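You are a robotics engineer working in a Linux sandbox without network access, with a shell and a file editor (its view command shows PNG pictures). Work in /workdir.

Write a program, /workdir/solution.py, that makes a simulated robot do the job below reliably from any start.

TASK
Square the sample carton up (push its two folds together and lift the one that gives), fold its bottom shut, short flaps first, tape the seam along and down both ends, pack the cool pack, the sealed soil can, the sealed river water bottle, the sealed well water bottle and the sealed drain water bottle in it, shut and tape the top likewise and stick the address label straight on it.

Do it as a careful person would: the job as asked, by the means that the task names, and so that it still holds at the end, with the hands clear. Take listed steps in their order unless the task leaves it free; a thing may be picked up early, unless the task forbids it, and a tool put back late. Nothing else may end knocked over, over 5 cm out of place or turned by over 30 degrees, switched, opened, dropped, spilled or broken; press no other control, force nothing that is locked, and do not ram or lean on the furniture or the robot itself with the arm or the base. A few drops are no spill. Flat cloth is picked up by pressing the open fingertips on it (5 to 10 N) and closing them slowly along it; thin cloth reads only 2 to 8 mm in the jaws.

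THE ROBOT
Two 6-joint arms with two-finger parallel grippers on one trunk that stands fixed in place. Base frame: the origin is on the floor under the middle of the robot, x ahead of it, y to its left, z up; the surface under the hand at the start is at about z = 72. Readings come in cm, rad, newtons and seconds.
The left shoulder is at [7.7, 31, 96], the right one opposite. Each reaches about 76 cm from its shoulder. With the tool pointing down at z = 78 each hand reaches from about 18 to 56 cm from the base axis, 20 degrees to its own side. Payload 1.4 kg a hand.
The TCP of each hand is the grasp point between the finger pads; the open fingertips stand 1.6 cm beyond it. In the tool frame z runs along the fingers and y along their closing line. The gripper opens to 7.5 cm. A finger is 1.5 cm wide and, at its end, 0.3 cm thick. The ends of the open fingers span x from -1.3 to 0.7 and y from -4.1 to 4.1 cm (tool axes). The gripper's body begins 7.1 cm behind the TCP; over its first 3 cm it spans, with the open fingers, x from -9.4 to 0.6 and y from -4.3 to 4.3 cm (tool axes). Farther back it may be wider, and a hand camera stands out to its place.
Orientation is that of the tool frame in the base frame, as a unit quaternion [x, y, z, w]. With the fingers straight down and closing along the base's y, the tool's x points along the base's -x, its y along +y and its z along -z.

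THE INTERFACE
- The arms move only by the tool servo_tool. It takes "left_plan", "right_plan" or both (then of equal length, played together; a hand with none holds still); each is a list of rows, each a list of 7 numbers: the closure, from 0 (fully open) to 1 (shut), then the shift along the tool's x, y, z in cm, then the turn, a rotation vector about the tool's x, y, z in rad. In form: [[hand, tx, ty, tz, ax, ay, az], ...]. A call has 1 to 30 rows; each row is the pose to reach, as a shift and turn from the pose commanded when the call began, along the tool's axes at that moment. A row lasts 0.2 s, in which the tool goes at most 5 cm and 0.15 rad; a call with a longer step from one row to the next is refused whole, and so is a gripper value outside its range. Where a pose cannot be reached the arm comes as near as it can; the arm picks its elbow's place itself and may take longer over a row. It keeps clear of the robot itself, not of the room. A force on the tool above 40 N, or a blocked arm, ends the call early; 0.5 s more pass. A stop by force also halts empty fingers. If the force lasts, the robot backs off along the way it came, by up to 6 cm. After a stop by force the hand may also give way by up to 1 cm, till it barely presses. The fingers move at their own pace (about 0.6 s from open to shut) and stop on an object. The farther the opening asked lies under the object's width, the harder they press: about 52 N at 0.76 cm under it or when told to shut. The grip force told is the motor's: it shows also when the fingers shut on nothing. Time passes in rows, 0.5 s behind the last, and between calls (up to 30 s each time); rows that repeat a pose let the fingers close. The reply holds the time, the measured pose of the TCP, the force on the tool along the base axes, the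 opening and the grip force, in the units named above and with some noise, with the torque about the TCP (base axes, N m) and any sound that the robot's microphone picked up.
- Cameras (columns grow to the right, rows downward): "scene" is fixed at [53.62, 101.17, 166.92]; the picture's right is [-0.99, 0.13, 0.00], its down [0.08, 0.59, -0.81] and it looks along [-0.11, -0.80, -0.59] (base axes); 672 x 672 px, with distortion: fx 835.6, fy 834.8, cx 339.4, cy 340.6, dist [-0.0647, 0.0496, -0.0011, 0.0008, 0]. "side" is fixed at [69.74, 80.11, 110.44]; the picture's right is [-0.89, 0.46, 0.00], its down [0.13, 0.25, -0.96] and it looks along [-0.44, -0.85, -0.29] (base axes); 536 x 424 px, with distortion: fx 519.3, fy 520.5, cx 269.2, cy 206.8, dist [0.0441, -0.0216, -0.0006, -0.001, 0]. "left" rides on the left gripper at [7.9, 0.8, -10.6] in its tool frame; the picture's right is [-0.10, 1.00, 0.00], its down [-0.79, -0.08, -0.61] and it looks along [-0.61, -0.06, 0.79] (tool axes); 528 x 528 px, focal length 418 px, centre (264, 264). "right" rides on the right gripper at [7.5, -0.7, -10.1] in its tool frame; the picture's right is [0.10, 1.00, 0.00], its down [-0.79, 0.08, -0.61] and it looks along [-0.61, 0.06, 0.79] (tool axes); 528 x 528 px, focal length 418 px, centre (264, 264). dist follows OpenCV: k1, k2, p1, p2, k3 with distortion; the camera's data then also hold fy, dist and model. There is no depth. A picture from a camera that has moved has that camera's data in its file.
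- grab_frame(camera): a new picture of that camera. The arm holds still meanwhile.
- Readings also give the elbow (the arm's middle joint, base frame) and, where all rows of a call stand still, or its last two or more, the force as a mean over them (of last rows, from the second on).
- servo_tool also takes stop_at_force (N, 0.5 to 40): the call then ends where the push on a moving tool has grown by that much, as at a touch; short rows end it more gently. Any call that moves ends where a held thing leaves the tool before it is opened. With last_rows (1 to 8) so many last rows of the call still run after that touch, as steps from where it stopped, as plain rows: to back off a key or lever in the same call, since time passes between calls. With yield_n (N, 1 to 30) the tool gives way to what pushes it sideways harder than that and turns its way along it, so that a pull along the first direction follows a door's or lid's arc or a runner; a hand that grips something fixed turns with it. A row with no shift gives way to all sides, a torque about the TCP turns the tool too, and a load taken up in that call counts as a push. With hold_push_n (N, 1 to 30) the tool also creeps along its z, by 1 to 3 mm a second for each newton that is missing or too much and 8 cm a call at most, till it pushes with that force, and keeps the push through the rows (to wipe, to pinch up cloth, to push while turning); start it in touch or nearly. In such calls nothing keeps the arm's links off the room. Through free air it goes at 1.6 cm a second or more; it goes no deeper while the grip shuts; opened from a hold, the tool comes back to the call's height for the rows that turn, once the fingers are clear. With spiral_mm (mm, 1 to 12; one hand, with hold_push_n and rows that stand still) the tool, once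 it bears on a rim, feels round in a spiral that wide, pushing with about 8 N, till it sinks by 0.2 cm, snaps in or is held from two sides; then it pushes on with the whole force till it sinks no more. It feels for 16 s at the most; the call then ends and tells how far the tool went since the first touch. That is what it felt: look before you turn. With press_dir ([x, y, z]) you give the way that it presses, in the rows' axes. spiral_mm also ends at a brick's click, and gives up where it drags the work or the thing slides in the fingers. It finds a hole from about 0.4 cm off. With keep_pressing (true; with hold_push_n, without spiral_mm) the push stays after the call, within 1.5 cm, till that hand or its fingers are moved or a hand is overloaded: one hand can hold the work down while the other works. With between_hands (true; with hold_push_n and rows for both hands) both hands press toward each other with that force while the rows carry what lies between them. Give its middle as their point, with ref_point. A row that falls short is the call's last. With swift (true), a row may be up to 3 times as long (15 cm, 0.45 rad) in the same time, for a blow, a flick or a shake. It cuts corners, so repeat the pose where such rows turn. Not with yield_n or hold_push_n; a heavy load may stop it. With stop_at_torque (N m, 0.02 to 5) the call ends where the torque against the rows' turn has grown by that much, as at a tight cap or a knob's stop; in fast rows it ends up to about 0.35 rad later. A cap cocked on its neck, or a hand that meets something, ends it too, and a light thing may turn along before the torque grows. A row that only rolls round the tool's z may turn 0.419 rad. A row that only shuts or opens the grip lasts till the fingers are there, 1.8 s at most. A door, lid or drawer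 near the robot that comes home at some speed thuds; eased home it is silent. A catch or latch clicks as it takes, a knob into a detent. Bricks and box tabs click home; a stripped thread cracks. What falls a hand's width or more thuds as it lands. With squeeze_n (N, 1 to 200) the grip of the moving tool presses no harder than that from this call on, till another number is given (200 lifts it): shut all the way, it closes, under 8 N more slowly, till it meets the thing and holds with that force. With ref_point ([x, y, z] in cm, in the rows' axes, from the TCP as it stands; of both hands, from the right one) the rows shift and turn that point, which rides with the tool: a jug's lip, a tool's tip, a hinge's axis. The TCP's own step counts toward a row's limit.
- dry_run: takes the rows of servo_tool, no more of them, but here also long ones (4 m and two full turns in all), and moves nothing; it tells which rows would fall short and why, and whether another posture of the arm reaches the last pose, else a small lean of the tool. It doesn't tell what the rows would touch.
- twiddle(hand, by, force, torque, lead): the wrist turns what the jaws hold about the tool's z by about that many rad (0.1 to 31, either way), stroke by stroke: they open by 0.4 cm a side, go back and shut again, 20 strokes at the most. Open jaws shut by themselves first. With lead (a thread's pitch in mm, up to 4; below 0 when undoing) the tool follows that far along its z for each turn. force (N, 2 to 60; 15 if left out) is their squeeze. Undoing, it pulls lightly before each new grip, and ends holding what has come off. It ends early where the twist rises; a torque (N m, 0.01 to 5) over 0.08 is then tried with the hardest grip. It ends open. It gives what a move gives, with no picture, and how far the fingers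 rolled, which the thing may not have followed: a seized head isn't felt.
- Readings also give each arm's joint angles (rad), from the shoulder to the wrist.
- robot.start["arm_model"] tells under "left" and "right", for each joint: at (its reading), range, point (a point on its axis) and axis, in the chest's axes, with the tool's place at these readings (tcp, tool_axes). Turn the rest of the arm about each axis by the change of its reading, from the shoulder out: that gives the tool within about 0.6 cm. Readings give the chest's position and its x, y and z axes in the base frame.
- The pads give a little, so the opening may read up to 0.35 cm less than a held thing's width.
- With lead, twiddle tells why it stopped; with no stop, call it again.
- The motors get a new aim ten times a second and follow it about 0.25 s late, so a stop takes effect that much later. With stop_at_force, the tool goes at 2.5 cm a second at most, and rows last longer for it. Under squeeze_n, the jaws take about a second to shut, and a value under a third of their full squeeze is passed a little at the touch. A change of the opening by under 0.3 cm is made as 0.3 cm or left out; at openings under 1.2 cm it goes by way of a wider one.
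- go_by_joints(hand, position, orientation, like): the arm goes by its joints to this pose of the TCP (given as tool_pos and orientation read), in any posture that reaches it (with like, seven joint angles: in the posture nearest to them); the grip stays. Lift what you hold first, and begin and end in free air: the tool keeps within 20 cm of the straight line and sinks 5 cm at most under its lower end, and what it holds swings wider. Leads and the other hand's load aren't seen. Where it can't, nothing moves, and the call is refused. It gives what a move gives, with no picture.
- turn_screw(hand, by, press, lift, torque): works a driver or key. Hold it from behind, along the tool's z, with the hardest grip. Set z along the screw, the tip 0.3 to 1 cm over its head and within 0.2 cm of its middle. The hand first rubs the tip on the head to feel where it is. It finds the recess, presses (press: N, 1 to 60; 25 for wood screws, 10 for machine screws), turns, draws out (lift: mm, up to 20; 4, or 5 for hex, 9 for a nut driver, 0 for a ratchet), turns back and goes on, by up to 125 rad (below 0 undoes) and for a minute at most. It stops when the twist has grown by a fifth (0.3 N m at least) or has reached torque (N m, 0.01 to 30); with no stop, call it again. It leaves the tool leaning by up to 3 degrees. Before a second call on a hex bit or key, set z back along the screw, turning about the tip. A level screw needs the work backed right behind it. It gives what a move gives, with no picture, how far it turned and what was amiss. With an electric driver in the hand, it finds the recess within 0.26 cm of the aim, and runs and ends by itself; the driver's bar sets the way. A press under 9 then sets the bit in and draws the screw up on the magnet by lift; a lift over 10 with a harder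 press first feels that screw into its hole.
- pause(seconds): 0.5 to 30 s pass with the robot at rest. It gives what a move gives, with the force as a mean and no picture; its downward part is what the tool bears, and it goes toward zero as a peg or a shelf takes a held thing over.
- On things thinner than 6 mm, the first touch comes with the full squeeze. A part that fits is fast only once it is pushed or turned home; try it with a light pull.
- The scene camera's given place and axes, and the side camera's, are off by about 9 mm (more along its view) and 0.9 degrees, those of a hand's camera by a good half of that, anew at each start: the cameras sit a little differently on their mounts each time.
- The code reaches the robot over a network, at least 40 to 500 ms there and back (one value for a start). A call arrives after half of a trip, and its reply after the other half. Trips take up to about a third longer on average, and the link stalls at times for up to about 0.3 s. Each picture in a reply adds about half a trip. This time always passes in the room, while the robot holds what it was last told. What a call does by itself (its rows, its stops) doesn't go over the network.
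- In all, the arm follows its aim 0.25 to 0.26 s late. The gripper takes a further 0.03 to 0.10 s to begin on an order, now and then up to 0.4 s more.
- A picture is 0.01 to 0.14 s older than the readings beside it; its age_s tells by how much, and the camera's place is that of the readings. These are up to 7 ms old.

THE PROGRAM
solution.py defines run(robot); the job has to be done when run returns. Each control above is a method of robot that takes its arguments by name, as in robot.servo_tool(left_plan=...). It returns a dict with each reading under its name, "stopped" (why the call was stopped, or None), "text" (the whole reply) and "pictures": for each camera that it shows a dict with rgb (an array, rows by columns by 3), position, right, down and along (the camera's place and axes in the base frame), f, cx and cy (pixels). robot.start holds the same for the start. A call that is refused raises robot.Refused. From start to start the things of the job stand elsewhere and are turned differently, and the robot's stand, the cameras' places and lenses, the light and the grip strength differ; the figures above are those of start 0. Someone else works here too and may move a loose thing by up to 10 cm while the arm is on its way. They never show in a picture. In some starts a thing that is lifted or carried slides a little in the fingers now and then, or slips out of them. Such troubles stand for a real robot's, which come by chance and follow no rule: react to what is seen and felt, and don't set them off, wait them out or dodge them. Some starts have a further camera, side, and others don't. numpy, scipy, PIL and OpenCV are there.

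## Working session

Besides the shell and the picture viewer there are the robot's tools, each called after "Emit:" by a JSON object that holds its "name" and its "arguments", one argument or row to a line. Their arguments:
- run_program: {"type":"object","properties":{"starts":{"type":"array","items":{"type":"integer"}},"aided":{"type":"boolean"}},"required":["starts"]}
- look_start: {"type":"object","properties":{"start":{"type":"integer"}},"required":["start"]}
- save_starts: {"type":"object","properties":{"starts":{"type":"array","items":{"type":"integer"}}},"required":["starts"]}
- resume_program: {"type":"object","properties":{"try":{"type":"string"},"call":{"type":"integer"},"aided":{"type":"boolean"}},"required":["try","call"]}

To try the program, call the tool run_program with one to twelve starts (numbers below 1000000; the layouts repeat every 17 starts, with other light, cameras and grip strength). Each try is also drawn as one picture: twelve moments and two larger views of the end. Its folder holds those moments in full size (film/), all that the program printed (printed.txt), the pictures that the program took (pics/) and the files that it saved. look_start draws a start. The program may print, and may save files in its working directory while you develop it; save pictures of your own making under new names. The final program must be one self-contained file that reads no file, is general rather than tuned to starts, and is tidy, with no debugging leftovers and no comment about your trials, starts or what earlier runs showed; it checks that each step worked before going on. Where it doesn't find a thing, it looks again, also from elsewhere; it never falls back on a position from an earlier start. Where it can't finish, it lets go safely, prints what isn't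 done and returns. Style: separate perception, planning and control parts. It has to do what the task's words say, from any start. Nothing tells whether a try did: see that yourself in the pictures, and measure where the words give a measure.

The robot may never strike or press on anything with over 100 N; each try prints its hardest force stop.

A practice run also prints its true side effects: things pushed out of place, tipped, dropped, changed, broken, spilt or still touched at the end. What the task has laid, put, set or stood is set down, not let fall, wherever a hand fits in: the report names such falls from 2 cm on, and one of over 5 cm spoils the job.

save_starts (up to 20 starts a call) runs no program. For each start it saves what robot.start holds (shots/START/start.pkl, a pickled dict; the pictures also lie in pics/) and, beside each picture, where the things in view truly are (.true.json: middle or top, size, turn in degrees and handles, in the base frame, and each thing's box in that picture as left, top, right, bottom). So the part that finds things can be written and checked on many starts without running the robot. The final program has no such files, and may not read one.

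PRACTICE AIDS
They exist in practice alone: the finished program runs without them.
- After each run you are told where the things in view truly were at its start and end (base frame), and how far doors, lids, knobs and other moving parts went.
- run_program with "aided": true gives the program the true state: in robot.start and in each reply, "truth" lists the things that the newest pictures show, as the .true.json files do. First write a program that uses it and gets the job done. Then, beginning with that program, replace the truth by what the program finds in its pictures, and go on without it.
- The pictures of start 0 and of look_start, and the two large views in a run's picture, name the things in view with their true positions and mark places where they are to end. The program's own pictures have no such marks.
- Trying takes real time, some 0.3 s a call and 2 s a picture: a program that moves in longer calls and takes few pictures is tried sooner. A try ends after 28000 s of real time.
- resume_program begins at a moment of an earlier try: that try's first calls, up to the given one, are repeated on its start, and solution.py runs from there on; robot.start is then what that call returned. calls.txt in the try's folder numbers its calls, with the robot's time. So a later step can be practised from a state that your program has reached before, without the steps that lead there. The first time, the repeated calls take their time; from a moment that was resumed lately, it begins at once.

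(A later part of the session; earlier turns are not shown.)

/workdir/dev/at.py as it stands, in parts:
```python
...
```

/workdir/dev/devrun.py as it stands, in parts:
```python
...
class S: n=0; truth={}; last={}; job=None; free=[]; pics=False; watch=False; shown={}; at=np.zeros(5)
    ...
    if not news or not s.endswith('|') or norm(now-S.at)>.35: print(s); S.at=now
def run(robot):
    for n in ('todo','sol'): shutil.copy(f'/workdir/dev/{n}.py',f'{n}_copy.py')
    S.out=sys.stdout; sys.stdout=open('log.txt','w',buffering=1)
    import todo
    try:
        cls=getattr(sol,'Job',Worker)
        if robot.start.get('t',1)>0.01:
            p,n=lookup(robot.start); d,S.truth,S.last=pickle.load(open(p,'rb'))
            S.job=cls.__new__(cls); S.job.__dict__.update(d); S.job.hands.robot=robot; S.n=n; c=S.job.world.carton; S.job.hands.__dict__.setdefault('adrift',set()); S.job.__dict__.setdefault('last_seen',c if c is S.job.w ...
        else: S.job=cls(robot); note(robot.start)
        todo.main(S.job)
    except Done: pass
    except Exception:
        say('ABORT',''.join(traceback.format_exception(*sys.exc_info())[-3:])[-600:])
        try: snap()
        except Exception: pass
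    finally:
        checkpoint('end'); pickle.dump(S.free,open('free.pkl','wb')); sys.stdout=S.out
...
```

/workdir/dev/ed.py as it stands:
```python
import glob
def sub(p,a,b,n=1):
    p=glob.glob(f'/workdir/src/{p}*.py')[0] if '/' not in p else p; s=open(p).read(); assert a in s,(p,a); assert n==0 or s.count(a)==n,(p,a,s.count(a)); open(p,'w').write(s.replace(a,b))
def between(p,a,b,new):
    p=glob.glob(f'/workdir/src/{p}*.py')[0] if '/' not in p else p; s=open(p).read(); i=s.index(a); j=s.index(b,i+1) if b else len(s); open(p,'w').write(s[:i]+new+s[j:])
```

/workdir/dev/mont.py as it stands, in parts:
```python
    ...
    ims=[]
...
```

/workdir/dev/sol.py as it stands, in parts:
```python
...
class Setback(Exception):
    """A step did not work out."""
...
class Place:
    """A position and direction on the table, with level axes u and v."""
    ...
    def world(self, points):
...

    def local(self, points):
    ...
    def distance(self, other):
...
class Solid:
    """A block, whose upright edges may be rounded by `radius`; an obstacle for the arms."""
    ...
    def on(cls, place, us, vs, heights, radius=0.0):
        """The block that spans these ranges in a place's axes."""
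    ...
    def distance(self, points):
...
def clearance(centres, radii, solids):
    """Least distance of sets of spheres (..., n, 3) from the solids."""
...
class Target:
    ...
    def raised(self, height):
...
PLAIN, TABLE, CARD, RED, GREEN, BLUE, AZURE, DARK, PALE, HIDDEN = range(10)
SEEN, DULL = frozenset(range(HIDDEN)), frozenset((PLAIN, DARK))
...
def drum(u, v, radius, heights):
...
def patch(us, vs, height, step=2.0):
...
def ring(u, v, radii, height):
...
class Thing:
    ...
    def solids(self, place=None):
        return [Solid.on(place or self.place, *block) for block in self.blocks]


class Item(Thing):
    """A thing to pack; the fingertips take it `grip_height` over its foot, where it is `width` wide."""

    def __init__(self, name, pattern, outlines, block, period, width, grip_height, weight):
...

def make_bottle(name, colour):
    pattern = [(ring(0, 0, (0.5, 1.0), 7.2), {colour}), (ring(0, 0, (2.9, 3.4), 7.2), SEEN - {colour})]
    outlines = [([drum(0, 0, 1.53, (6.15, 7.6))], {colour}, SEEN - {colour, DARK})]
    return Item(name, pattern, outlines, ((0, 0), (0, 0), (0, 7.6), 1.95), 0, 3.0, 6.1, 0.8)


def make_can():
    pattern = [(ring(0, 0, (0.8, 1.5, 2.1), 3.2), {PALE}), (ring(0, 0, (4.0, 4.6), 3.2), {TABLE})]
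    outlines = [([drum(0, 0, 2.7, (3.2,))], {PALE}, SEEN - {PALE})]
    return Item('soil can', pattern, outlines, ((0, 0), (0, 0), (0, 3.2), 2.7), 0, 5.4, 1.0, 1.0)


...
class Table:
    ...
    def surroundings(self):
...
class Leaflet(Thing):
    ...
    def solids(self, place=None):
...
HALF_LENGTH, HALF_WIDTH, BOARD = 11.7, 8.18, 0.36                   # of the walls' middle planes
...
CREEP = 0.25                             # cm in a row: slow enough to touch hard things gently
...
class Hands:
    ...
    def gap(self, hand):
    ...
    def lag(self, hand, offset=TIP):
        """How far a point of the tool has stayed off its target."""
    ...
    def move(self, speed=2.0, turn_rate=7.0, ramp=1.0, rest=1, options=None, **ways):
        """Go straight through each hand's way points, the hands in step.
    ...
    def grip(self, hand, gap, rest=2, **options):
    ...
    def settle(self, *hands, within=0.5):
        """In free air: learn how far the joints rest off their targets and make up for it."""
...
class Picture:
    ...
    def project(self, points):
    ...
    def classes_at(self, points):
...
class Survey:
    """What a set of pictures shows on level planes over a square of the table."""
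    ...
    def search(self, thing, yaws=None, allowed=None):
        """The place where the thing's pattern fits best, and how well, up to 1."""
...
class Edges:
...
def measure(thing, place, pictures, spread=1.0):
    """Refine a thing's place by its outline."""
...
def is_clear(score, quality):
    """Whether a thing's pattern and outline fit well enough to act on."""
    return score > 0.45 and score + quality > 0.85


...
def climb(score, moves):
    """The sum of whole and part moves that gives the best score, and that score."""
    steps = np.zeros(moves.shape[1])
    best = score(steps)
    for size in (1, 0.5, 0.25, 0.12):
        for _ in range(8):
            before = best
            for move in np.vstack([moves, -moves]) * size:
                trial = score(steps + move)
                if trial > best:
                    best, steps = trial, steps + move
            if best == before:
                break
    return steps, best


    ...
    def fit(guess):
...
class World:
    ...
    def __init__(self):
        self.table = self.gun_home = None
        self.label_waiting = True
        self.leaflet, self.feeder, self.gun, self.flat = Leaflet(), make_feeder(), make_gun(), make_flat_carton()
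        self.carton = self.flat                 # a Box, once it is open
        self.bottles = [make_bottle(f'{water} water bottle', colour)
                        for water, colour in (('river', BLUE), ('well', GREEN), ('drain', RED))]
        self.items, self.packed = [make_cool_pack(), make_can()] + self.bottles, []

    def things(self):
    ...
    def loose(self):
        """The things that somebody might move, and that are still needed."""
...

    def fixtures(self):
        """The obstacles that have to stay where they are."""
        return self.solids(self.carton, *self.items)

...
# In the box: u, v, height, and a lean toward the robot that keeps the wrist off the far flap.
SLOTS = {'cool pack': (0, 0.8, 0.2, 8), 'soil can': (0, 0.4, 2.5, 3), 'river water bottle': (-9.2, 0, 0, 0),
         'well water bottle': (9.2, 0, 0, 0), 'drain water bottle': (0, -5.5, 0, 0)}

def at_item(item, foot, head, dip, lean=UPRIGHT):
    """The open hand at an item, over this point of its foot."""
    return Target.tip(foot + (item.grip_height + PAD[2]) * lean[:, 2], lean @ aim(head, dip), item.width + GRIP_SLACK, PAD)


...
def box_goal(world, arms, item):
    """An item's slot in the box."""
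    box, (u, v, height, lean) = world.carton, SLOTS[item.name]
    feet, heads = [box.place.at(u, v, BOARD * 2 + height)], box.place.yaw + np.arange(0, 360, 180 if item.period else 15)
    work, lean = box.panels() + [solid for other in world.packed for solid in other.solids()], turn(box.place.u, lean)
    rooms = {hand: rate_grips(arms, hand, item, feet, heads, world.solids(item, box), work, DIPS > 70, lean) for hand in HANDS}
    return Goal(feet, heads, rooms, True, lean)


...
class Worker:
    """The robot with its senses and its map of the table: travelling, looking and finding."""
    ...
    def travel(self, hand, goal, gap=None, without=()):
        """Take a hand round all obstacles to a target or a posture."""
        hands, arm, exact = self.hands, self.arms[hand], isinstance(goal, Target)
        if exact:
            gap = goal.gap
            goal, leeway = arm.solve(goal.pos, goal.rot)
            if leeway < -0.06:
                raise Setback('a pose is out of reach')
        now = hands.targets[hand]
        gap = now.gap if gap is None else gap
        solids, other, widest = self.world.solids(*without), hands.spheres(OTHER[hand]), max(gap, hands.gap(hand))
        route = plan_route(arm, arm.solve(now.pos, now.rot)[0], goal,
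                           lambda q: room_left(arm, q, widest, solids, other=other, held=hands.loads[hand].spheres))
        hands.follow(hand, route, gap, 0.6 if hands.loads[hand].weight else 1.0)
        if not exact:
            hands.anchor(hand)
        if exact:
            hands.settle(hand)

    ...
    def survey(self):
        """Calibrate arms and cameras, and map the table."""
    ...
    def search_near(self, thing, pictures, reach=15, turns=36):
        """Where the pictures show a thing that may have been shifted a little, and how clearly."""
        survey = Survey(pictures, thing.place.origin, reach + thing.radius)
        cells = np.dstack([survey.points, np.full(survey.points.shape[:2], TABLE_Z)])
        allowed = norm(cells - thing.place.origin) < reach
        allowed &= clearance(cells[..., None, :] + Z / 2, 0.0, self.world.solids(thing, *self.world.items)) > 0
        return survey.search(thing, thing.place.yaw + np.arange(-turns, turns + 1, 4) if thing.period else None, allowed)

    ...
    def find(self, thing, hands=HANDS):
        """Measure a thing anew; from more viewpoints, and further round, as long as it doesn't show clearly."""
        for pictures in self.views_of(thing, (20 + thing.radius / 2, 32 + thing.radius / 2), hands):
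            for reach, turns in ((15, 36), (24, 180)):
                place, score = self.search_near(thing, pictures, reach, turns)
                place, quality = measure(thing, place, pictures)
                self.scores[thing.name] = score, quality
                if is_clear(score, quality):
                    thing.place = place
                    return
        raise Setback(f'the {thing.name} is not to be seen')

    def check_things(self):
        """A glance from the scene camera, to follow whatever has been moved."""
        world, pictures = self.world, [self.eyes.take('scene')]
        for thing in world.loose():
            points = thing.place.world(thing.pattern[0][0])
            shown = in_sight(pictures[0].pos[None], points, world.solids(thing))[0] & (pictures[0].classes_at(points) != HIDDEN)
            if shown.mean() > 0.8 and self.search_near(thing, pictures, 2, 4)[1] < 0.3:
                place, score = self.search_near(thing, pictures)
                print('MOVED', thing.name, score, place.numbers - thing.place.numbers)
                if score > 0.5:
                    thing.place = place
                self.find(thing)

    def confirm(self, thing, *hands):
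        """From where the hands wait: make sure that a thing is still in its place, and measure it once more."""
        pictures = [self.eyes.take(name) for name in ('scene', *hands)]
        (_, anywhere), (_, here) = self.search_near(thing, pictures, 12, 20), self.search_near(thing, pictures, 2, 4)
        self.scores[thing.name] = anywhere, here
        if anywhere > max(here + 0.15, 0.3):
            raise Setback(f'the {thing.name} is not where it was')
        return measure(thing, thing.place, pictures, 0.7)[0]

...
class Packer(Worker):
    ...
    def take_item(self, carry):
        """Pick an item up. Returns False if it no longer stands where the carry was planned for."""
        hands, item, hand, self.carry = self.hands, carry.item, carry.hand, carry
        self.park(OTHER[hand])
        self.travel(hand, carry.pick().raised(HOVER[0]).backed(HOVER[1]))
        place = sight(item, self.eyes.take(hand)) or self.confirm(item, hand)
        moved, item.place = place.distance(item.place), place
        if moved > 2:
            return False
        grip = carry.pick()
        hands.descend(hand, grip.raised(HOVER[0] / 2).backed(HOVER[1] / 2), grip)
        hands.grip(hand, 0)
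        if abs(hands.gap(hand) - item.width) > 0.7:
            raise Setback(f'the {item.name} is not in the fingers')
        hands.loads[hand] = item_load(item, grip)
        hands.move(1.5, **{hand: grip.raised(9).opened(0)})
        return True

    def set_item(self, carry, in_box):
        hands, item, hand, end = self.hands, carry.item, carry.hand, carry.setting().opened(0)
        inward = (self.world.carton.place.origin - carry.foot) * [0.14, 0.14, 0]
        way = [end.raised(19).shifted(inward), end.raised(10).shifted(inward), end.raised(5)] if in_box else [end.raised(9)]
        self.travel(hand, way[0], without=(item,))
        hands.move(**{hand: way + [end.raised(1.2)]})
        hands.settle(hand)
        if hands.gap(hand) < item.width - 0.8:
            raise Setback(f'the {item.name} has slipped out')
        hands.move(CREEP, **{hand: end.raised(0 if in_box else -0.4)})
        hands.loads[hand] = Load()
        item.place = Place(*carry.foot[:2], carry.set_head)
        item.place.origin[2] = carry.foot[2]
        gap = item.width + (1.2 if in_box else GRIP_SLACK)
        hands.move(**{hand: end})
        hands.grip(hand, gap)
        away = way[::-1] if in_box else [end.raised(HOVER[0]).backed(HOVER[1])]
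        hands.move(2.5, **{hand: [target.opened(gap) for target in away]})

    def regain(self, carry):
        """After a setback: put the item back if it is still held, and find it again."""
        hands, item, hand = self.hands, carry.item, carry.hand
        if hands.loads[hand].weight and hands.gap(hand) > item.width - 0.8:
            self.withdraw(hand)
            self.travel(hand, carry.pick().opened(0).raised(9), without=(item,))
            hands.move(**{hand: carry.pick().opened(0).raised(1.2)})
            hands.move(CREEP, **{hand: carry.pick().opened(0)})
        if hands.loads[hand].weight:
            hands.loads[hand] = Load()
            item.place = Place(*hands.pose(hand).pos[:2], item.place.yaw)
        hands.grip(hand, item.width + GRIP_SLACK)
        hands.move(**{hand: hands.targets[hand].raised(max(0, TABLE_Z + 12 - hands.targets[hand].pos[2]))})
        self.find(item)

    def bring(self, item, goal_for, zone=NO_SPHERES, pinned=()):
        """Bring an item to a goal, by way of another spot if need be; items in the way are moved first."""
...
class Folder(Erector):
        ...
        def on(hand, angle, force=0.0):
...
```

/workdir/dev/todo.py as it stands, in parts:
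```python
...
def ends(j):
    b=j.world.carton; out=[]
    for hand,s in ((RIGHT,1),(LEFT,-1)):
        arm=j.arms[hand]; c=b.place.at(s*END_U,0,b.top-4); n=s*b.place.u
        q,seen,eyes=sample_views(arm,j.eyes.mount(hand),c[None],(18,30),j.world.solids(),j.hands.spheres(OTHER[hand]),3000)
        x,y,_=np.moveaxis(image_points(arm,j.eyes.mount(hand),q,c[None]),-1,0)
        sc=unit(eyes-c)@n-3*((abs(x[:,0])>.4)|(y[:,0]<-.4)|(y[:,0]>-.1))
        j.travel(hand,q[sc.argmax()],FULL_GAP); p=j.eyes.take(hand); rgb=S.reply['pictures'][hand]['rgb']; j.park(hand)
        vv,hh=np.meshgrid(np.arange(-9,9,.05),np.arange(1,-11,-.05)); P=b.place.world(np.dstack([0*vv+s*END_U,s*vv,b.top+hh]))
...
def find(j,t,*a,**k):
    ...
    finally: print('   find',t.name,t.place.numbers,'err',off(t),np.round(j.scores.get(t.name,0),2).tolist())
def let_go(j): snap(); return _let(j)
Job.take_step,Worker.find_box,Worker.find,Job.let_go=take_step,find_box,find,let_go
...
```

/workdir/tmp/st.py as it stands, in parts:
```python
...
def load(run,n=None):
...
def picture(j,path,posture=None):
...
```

```bash
cd /workdir; python3 dev/at.py 132_start38 484 530 5 260 left,right,scene 69 -17 75 9; grep -n "river" runs/132_start38/printed.txt | head -3
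```

```text
20
```

View /workdir/tmp/z.png

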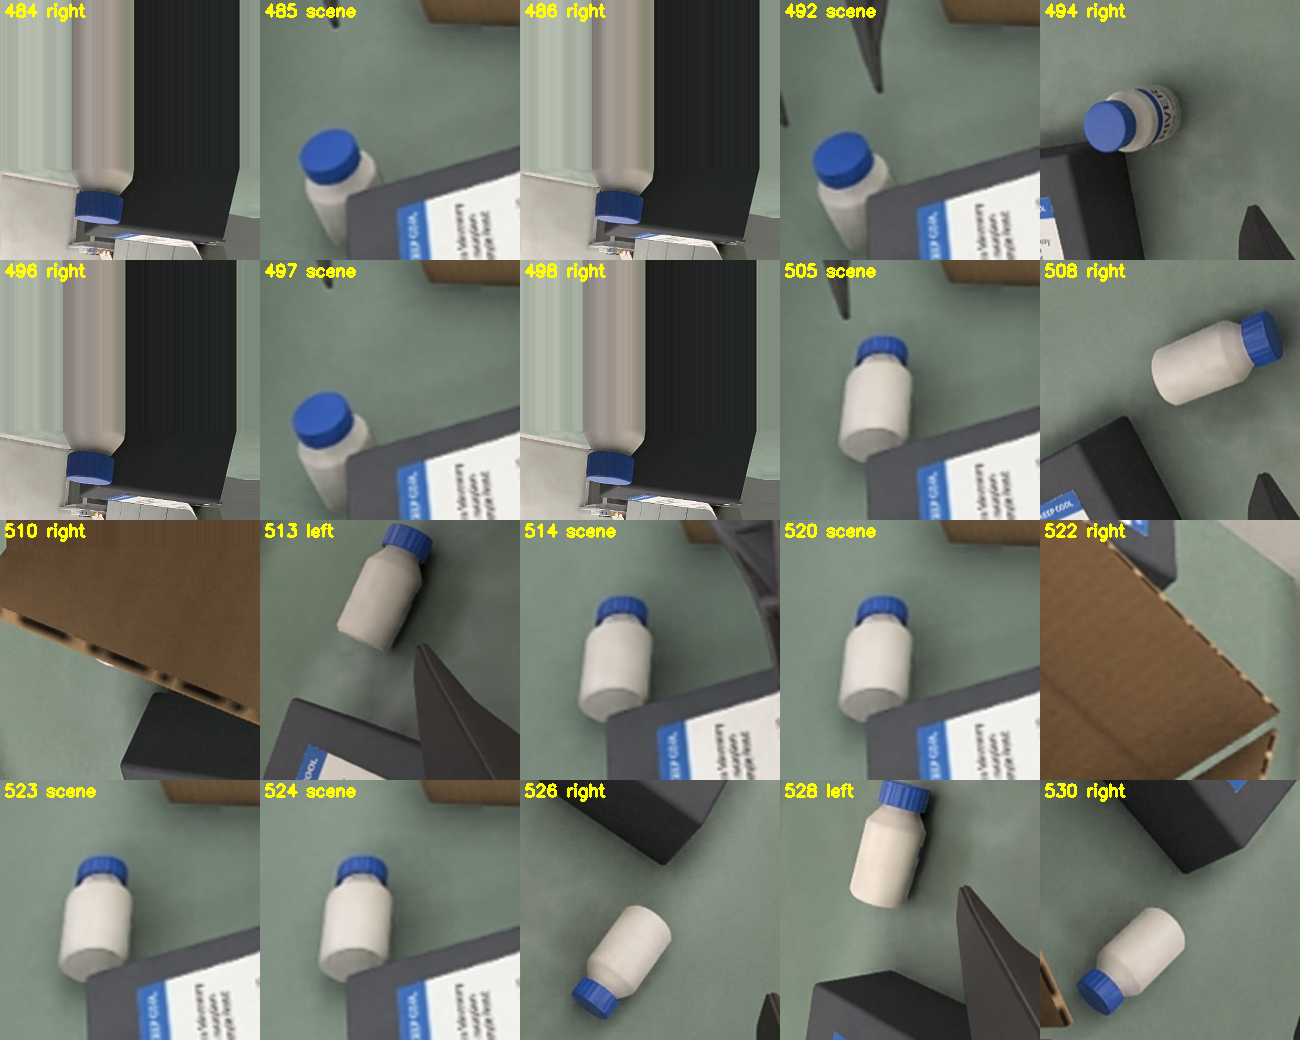

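```bash
cd /workdir; grep -n "MOVED\|find \|  box\|Setback" runs/132_start42/log.txt | sed -n 4,16p | cut -c1-150; grep -n "MOVED\|find \|Setback" runs/132_start48/log.txt | tail -9 | cut -c1-150; cat > tmp/fd.py <<'EOF'
from st import *
j,T=load('132_start42'); w=j.world; b=w.bottles[1]; print(b.place.numbers,T['well water bottle']['centre'])
for t in w.things():
    if t is not b: print(t.name,round(float(clearance(b.place.origin[None]+Z/2,0.0,t.solids())),1),end='; ')
print([round(float(s.distance(b.place.origin+Z/2)),1) for s in w.table.surroundings()], w.table.place.numbers,w.table.half)
EOF
cd tmp; python3 fd.py; cd ..; python3 dev/at.py 132_start48 100 690 6 220 scene 68 -9 77 16
```

```text
79:   find carton [ 37.6  -3.1 -71.4] err [-1.1  1.   0.6] [0.89, 1.02]
88:   find carton [ 37.4  -4.2 -68. ] err [-0.9  0.9  1. ] [0.95, 0.92]
117:   box  [ 35.7  -2.8 -72.2  47.5   0.5   1.   -0.5   0.7] err [-1.4  0.7  0.8  0.7  0.5  1.  -0.5  0.7] (np.float64(0.8492307692307692), 2)
127:Setback while trying to stand it up: the flap is not in the fingers
139:   box  [ 41.4 -17.6 -53.4  39.2   0.9   0.9   0.5   1.3] err [-0.8  0.5  0.6  1.3  0.9  0.9  0.5  1.3] (np.float64(0.9052631578947369), 2)
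140:MOVED well water bottle 0.0 [ -10.6  -10.6 -240. ]
143:   find well water bottle [ 60. -32. 240.] err [-0.5  1.2  0. ] [0.03, 0.06]
144:Setback while trying to stand it up: the well water bottle is not to be seen
150:   box  [ 41.3 -17.3 -53.1  38.2   2.   -0.9  -0.1   1.5] err [-0.9  0.8  0.9  0.3  2.  -0.9 -0.1  1.5] (np.float64(0.7688022284122563), 2)
151:MOVED well water bottle 0.0 [ -10.6  -10.6 -240. ]
154:   find well water bottle [ 60. -32. 240.] err [-0.5  1.2  0. ] [0.0, 0.0]
155:Setback while trying to stand it up: the well water bottle is not to be seen
161:   box  [ 41.2 -17.4 -53.5  38.3   2.9  -0.6   0.6   1.3] err [-1.   0.7  0.5  0.4  2.9 -0.6  0.6  1.3] (np.float64(0.7898936170212766), 2)
739:   find address label [ 66.   -9.7 218.8] err [-4.3 -1.5 -0.2] [0.34, 0.91]
740:Setback while trying to take the label: the address label is not to be seen
749:MOVED address label 0.29999998211860657 [  2.6   1.4 -24. ]
755:   find address label [ 66.   -9.7 218.8] err [-4.3 -1.5 -0.2] [0.34, 0.96]
756:Setback while trying to take the label: the address label is not to be seen
772:   find address label [ 66.   -9.7 218.8] err [-4.3 -1.5 -0.2] [0.34, 0.98]
773:Setback while trying to take the label: the address label is not to be seen
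786:   find tape gun [ 11.4 -51.1 354.2] err [-0.7 -0.2  0.2] [0.88, 0.58]
795:   find tape gun [ 14.2 -48.1 330.6] err [-0.5 -0.5  2.6] [0.75, 0.55]
[ 60. -32. 240.] [60.5, -33.2, 75.8]
leaflet 21.6; address label 16.7; tape gun 50.5; carton -0.5; cool pack 36.6; soil can 52.1; river water bottle 33.6; drain water bottle 41.9; [17.2, 12.4, 81.5, 48.4] [ 35.3 -31.1 -44.2] [32.5 56. ]
47
```

View /workdir/tmp/z.png

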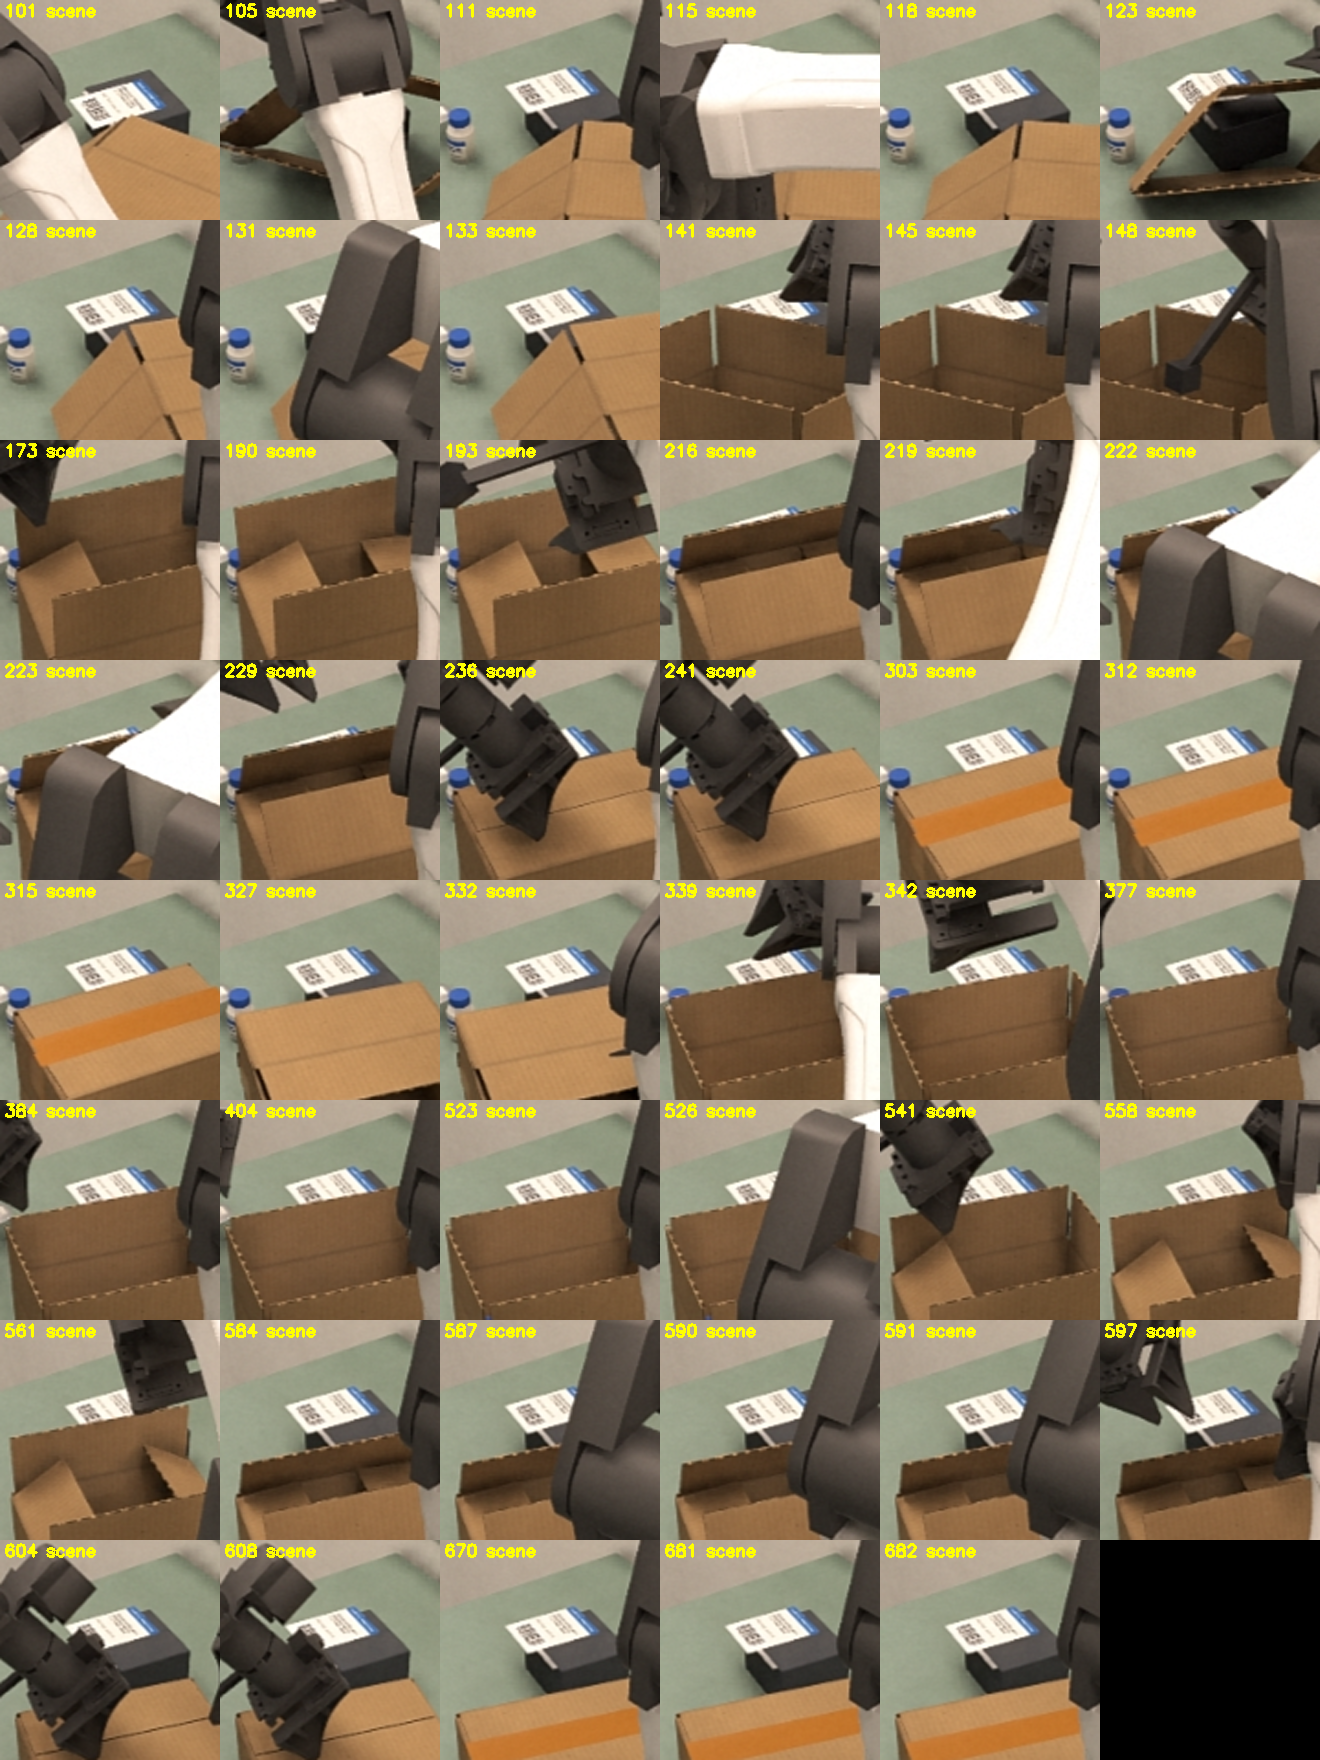

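```bash
cd /workdir/tmp; cat > fd.py <<'EOF'
from st import *
import os
run=sorted(glob.glob('/workdir/runs/132_start48'))[-1]
calls=[int(l.split()[0]) for l in open(run+'/calls.txt') if 'grab_frame' in l]
fs=[f for f in sorted(glob.glob(run+'/pics/*.png'),key=lambda f:int(os.path.basename(f).split('_')[0])) if '/000_' not in f]
F=dict(zip(calls[len(calls)-len(fs):],fs))
j,T=load('132_start48',680); w=j.world; print(T['address label'],w.feeder.place.numbers,j.scores['address label'])
print([(n,f.split('_')[-1]) for n,f in F.items() if 680<n<700])
ims=[]
for n in [n for n in F if 681<n<697]:
    p=picture(j,F[n]); pl=Place(69.6,-8.4,219); pl,q=measure(w.feeder,pl,[p],2)
    print(n,pl.numbers,round(q,2),[np.bincount(p.classes_at(pl.world(pts)),minlength=10).tolist() for pts,_ in w.feeder.pattern])
    im=cv2.imread(F[n]); px=p.project(np.vstack([pl.world(pts) for pts,_ in w.feeder.pattern])); px=px[0] if isinstance(px,tuple) else px
    for x,y in px: cv2.circle(im,(int(x),int(y)),2,(0,0,255),-1)
    ims.append(cv2.resize(im,(330,330)))
cv2.imwrite('z.png',np.hstack(ims[:5]))
EOF
python3 fd.py; sed -n 1,26p ../runs/132_start48/log.txt | grep "^{" | cut -c1-400
```

```text
{'name': 'address label', 'centre': [70.3, -8.2, 79.5], 'size': [7.6, 11.4, 0.0], 'yaw': -141.0, 'tilt': 0, 'foot_top_z': [79.5, 79.6]} [ 66.   -9.7 218.8] (0.5780776143074036, np.float64(0.9568733153638814))
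[(681, 'scene.png'), (682, 'scene.png'), (684, 'right.png'), (687, 'left.png'), (689, 'right.png'), (691, 'left.png'), (692, 'scene.png')]
682 [ 69.2  -8.1 219.6] 0.95 [[0, 0, 0, 0, 0, 0, 0, 0, 20, 0], [0, 0, 0, 0, 0, 0, 1, 0, 3, 0], [2, 5, 0, 0, 0, 0, 0, 0, 0, 3], [0, 1, 0, 0, 0, 0, 0, 0, 0, 3]]
684 [ 69.2  -7.7 219.4] 0.99 [[0, 0, 0, 0, 0, 0, 0, 0, 20, 0], [0, 0, 0, 0, 0, 4, 0, 0, 0, 0], [5, 5, 0, 0, 0, 0, 0, 0, 0, 0], [3, 1, 0, 0, 0, 0, 0, 0, 0, 0]]
687 [ 69.5  -8.4 218.4] 1.0 [[0, 0, 0, 0, 0, 0, 0, 0, 20, 0], [0, 0, 0, 0, 0, 3, 0, 0, 1, 0], [3, 5, 0, 0, 0, 0, 0, 2, 0, 0], [3, 1, 0, 0, 0, 0, 0, 0, 0, 0]]
689 [ 69.3  -8.  219.6] 0.97 [[0, 0, 0, 0, 0, 0, 0, 0, 20, 0], [0, 0, 0, 0, 0, 4, 0, 0, 0, 0], [5, 5, 0, 0, 0, 0, 0, 0, 0, 0], [3, 1, 0, 0, 0, 0, 0, 0, 0, 0]]
691 [ 69.5  -8.5 218.7] 0.99 [[0, 0, 0, 0, 0, 0, 0, 0, 20, 0], [0, 0, 0, 0, 0, 4, 0, 0, 0, 0], [1, 5, 0, 0, 0, 0, 0, 4, 0, 0], [1, 3, 0, 0, 0, 0, 0, 0, 0, 0]]
692 [ 68.9  -8.  224.8] 0.37 [[1, 0, 0, 0, 0, 0, 0, 11, 8, 0], [0, 0, 0, 0, 0, 0, 0, 0, 3, 1], [2, 3, 0, 0, 0, 0, 0, 2, 0, 3], [1, 1, 0, 0, 0, 0, 0, 0, 0, 2]]
{'leafl': [0.91, 0.78], 'carto': [0.94, 0.85], 'addre': [0.58, 0.96], 'tape ': [0.78, 0.66], 'river': [0.94, 0.95], 'well ': [0.95, 0.98], 'drain': [0.94, 1.05], 'cool ': [0.78, 0.97], 'soil ': [0.85, 0.73]} 0.6774352206052431
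```

View /workdir/tmp/z.png

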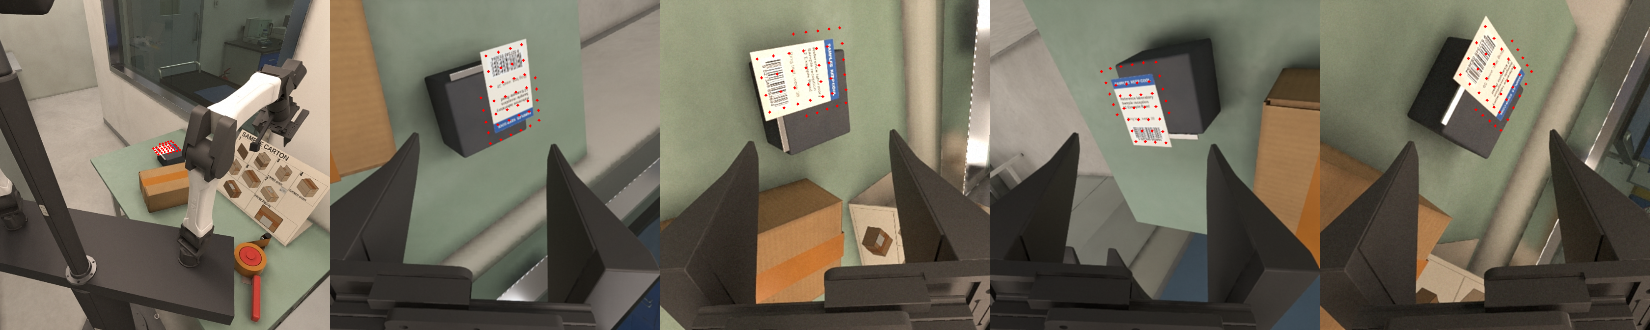

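```bash
cd /workdir/dev; python3 - <<'EOF'
from ed import *
sub('b_things','''        return [Solid.on(place or self.place, *block) for block in self.blocks]
''','''        return [Solid.on(place or self.place, *block) for block in self.blocks]

    def forms(self):
        """The thing in each of the ways in which it may rest on the table."""
        return [self]
''')
between('b_things',"def make_bottle(","def make_can",'''class Bottle(Item):
    """It stands and is taken by its cap; or it has fallen over, its cap along u, and is taken by its body."""

    def __init__(self, name, colour, lying=False):
        self.colour, self.lying, cap = colour, lying, drum(0, 0, 1.53, (6.15, 7.6))
        if lying:
            cap, body = (piece[:, ::-1] + [-3.8, 0, 1.95] for piece in (cap, drum(0, 0, 1.95, (0, 5))))
            pattern = [(patch((2.7, 3.5), (-0.7, 0.7), 2.0, 0.8), {colour}),
                       (patch((-3, 0.5), (-1, 1), 2.0, 1.0), {PALE, PLAIN}),
                       (np.vstack([patch((-2, 4), (v, v), 2.0) for v in (-3.6, 3.6)]), SEEN - {colour, PALE})]
            outlines = [([cap], {colour}, {TABLE}), ([body], {PALE, PLAIN}, {TABLE})]
            super().__init__(name, pattern, outlines, ((-3.8, 3.8), (-1.95, 1.95), (0, 3.9), 0), 360, 3.9, 0.9, 0.8)
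        else:
            pattern = [(ring(0, 0, (0.5, 1.0), 7.2), {colour}), (ring(0, 0, (2.9, 3.4), 7.2), SEEN - {colour})]
            outlines = [([cap], {colour}, SEEN - {colour, DARK})]
            super().__init__(name, pattern, outlines, ((0, 0), (0, 0), (0, 7.6), 1.95), 0, 3.0, 5.7, 0.8)

    def forms(self):
        other = Bottle(self.name, self.colour, not self.lying)
        other.place = self.place
        return [self, other]


''')
sub('e_',"make_bottle(f'{water} water bottle', colour)","Bottle(f'{water} water bottle', colour)")
sub('e_','''    def fixtures(self):''','''    def in_box(self, item):
        box = self.carton
        return (box is not self.flat and not box.on_flaps and not box.lying
                and np.all(np.abs(box.place.local(item.place.origin)[:2]) < (HALF_LENGTH - 1, HALF_WIDTH - 1)))

    def fixtures(self):''')
sub('d_',"    return score > 0.45 and score + quality > 0.85","    return score > 0.45 and score + quality > 0.85 or score > 0.3 and quality > 0.85")
sub('j_',"self.world.solids(thing, *self.world.items)) > 0\n        return survey.search(thing, thing.place.yaw + np.arange(-turns, turns + 1, 4) if thing.period else None, allowed)",
"self.world.solids(thing, world.carton, *world.items)) > 0\n        return survey.search(thing, thing.place.yaw + np.arange(-turns, turns + 1, 4) if thing.period else None, allowed)".replace('self.world.solids','world.solids'))
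sub('j_',"        survey = Survey(pictures, thing.place.origin, reach + thing.radius)\n","        world, survey = self.world, Survey(pictures, thing.place.origin, reach + thing.radius)\n")
between('j_',"            for reach, turns in ((15, 36), (24, 180)):","        raise Setback(f'the {thing.name} is not to be seen')",'''            for reach, turns in ((15, 36), (24, 180)):
                fits = []
                for form in thing.forms():
                    place, score = self.search_near(form, pictures, reach, turns if form is thing else 180)
                    fits.append((score, *measure(form, place, pictures), form))
                score, place, quality, form = max(fits, key=lambda fit: fit[0] + fit[2])
                self.scores[thing.name] = score, quality
                if is_clear(score, quality):
                    vars(thing).update(vars(form), place=place)
                    return
''')
between('j_',"                print('MOVED', thing.name","    def confirm(self",'''                if score > 0.5:
                    thing.place = place
                with suppress(Setback):
                    self.find(thing)

''')
between('h_',"SLOTS = {","def at_item",'''SLOTS = {'cool pack': (0, 0.8, 0.2, 8), 'soil can': (0, 0.4, 2.5, 3)}
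BOTTLE_SLOTS = {False: [(-9.2, 0, 0, 0), (9.2, 0, 0, 0), (0, -5.5, 0, 0)],                      # standing
                True: [(0, -4.7, 0.4, -12), (0, -4.7, 4.2, -12), (0, 5, 1.5, 12)]}              # lying


''')
sub('h_','''    box, (u, v, height, lean) = world.carton, SLOTS[item.name]
''','''    u, v, height, lean = SLOTS.get(item.name) or BOTTLE_SLOTS[item.lying][
        sum(other.lying == item.lying for other in world.packed if other in world.bottles)]
    box = world.carton
''')
sub('k_','''        hands.grip(hand, 0)
        if abs(hands.gap(hand) - item.width) > 0.7:''','''        if item.grip_height > 3:
            hands.settle(hand, within=0.4)
        hands.grip(hand, 0)
        if not -0.7 < hands.gap(hand) - item.width < 1.1:''')
sub('k_','''        hands.move(CREEP, **{hand: end.raised(0 if in_box else -0.4)})''','''        if hands.lag(hand)[2] > 1.2 and not in_box:
            raise Setback(f'something is under the {item.name}')
        hands.move(CREEP, **{hand: end.raised(0 if in_box else -0.4)})''')
sub('k_',"item.place = Place(*carry.foot[:2], carry.set_head)","item.place = Place(*carry.foot[:2], carry.set_head + carry.pick_yaw - carry.pick_head)")
sub('k_','''        self.find(item)

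    def bring''','''        if not self.world.in_box(item):
            self.find(item)

    def bring''')
sub('k_','''        for _ in range(8):
            goal = goal_for(item)
''','''        for _ in range(8):
            if world.in_box(item):
                return
            self.check_things()
            goal = goal_for(item)
''')
sub('./todo.py',"def let_go(j)","""_check=Worker.check_things
def check_things(j):
    before={t.name:t.place for t in j.world.loose()}; _check(j)
    for t in j.world.loose():
        if t.place.distance(before[t.name])>1: print('MOVED',t.name,t.place.numbers-before[t.name].numbers,getattr(t,'lying',''))
Worker.check_things=check_things
def let_go(j)""")
sub('./devrun.py',"def run(robot):","""def upgrade(w):
    for b in w.bottles:
        if not isinstance(b,Bottle): p=b.place; b.__class__=Bottle; b.__init__(b.name,{'r':BLUE,'w':GREEN,'d':RED}[b.name[0]]); b.place=p
def run(robot):""")
sub('./devrun.py',"S.n=n; c=","S.n=n; upgrade(S.job.world); c=")
EOF
./build; grep -n "make_bottle" ../src/*.py; cat > ../tmp/fd.py <<'EOF'
from st import *
import os
def frames(run):
    run=sorted(glob.glob('/workdir/runs/'+run))[-1]
    calls=[int(l.split()[0]) for l in open(run+'/calls.txt') if 'grab_frame' in l]
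    fs=[f for f in sorted(glob.glob(run+'/pics/*.png'),key=lambda f:int(os.path.basename(f).split('_')[0])) if '/000_' not in f]
    return dict(zip(calls[len(calls)-len(fs):],fs))
for run,a,b in (('132_start38',492,494),('132_start38',505,508),('132_start38',524,526),('132_start38',524,528),('132_start41',186,190),('132_start40',169,173)):
    F=frames(run); j,T=load(run); bt=j.world.bottles[0]; ps=[picture(j,F[n]) for n in F if a<=n<=b]; out=[]
    for lying in (False,True):
        f=Bottle(bt.name,BLUE,lying); f.place=bt.place; t=time.time(); pl,s=j.search_near(f,ps,15,180); pl,q=measure(f,pl,ps); out.append(f'{pl.numbers} {s:.2f} {q:.2f} {time.time()-t:.1f}s')
    x=T['river water bottle']; print(run,len(ps),out,x['centre'],x['yaw'])
EOF
cd ../tmp; python3 fd.py
```

```text
132_start38 2 ['[ 70.6 -14.5   0. ] 0.98 0.86 0.0s', '[  70.6  -14.8 -110.3] 0.52 0.21 0.1s'] [67.2, -19.8, 73.9] -44.0
132_start38 2 ['[ 64.3 -21.3   0. ] 0.40 0.31 0.0s', '[  66.6  -18.5 -132.8] 0.77 0.72 0.0s'] [67.2, -19.8, 73.9] -44.0
132_start38 2 ['[ 62.8 -21.7  -0. ] 0.36 0.25 0.0s', '[  66.5  -18.4 -133.2] 0.78 0.69 0.0s'] [67.2, -19.8, 73.9] -44.0
132_start38 3 ['[ 62.7 -21.6  -0. ] 0.23 0.14 0.0s', '[  66.6  -18.4 -133.5] 0.77 0.60 0.1s'] [67.2, -19.8, 73.9] -44.0
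132_start41 2 ['[60.2 20.  -0. ] 0.31 0.24 0.0s', '[61.  19.5 -1.6] 0.78 0.71 0.0s'] [61.1, 19.1, 73.9] 87.0
132_start40 2 ['[65.3 -0.6 -0. ] 0.36 0.16 0.0s', '[ 67.8   4.2 -90.6] 0.88 0.66 0.0s'] [67.4, 3.4, 73.9] -179.0
```

```bash
cd /workdir/dev; sed -i 's/^STOP=.*/STOP=9/' todo.py
```

```text
(no output)
```

Emit:
{"name": "resume_program", "arguments": {
  "try": "132_start38",
  "call": 584,
  "aided": true
}}

```text
start 38: the program ran to its end; ended at 2069 s after 459 calls; force stops 0; side effects: sealed river water bottle was let fall 5 cm into its place; picture: runs/135_start38/film.png
truly, at the start (base frame, cm): sample carton middle [32.4, -5.6, 72.2], turned -122.0 degrees; cool pack middle [50.1, 14.2, 73.2], turned -134.0 degrees; sample carton inside top [28.6, -3.3, 80.3], turned -122.0 degrees; sealed soil can middle [57.4, -2.0, 73.6], turned 33.0 degrees; sealed river water bottle middle [61.7, -16.3, 75.8], turned -38.0 degrees; sealed well water bottle middle [52.5, 6.5, 75.8], turned -76.0 degrees; sealed drain water bottle middle [45.9, 20.4, 75.8], turned -93.0 degrees; address label middle [69.2, -2.7, 79.5], turned -128.0 degrees; sample carton back top flap middle [31.6, -24.0, 73.1], turned to 0.0 degrees (shut 90.0, open 0.0); sample carton back wall middle [23.9, -19.2, 73.1], turned to 178.0 degrees (shut 90.0, open 0.0); sample carton front top flap middle [40.1, -10.5, 72.2], turned to 0.0 degrees (shut 90.0, open 0.0); sample carton left top flap middle [41.6, -7.3, 72.8], turned to 0.0 degrees (shut 90.0, open 0.0); sample carton left wall middle [34.2, -2.7, 72.8], turned to 2.0 degrees (shut 90.0, open 0.0); sample carton back bottom flap middle [16.1, -14.3, 73.1], turned to 0.0 degrees (shut 90.0,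 open 0.0); sample carton left bottom flap middle [26.8, 2.0, 72.8], turned to 0.0 degrees (shut 90.0, open 0.0); sample carton front bottom flap middle [24.6, -0.8, 72.2], turned to 0.0 degrees (shut 90.0, open 0.0)
truly, at the end (base frame, cm): sample carton middle [51.6, -14.8, 77.2], turned -62.0 degrees; cool pack middle [45.1, -18.8, 73.9], turned -61.0 degrees; sealed soil can middle [44.6, -19.0, 76.7], turned 93.0 degrees; sealed river water bottle middle [28.8, -2.8, 73.9], turned -32.0 degrees; sealed well water bottle middle [59.0, 20.8, 75.8], turned -96.0 degrees; sealed drain water bottle middle [55.5, 27.0, 75.8], turned -13.0 degrees; address label middle [69.4, -2.5, 80.5], turned -128.0 degrees; sample carton left top flap middle [38.9, -8.7, 86.0], turned to -0.1 degrees (shut 90.0, open 0.0); sample carton left wall middle [39.0, -8.7, 77.2], turned to 88.0 degrees (shut 90.0, open 0.0); sample carton left bottom flap middle [41.0, -12.2, 72.5], turned to 89.8 degrees (shut 90.0, open 0.0); sample carton back top flap middle [37.5, -23.0, 86.4], turned to 1.1 degrees (shut 90.0, open 0.0); sample carton back wall middle [37.4, -23.1, 77.2], turned to 92.0 degrees (shut 90.0, open 0.0); sample carton back bottom flap middle [41.0, -21.1, 72.2], turned to 90.1 degrees (shut 90.0, open 0.0); sample carton front bottom flap middle [48.0, -16.8, 72.2], turned to 90.1 degrees (shut 90.0, open 0.0); sample carton front top flap middle [51.7, -14.8, 86.4], turned to -1.1 degrees (shut 90.0, open 0.0); sample carton right top flap middle [50.1, -29.2, 86.0], turned to 0.6 degrees (shut 90.0, open 0.0)
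truly, parts that move: sample carton back top flap turns from 90 (shut) to 0 (open) degrees: 0 at the start, 0 to 7.7 on the way, 1.1 at the end; sample carton back wall turns from 90 (shut) to 0 (open) degrees: 178 at the start, 64.1 to 178 on the way, 92 at the end; sample carton front top flap turns from 90 (shut) to 0 (open) degrees: 0 at the start, -1.1 to 2.9 on the way, -1.1 at the end; sample carton left top flap turns from 90 (shut) to 0 (open) degrees: 0 at the start, -0.2 to 0.7 on the way, -0.1 at the end; sample carton left wall turns from 90 (shut) to 0 (open) degrees: 2 at the start, 2 to 115.9 on the way, 88 at the end; sample carton back bottom flap turns from 90 (shut) to 0 (open) degrees: 0 at the start, -2.1 to 90.3 on the way, 90.1 at the end; sample carton left bottom flap turns from 90 (shut) to 0 (open) degrees: 0 at the start, 0 to 125.8 on the way, 89.8 at the end; sample carton front bottom flap turns from 90 (shut) to 0 (open) degrees: 0 at the start, -3.4 to 90.3 on the way, 90.1 at the end
```

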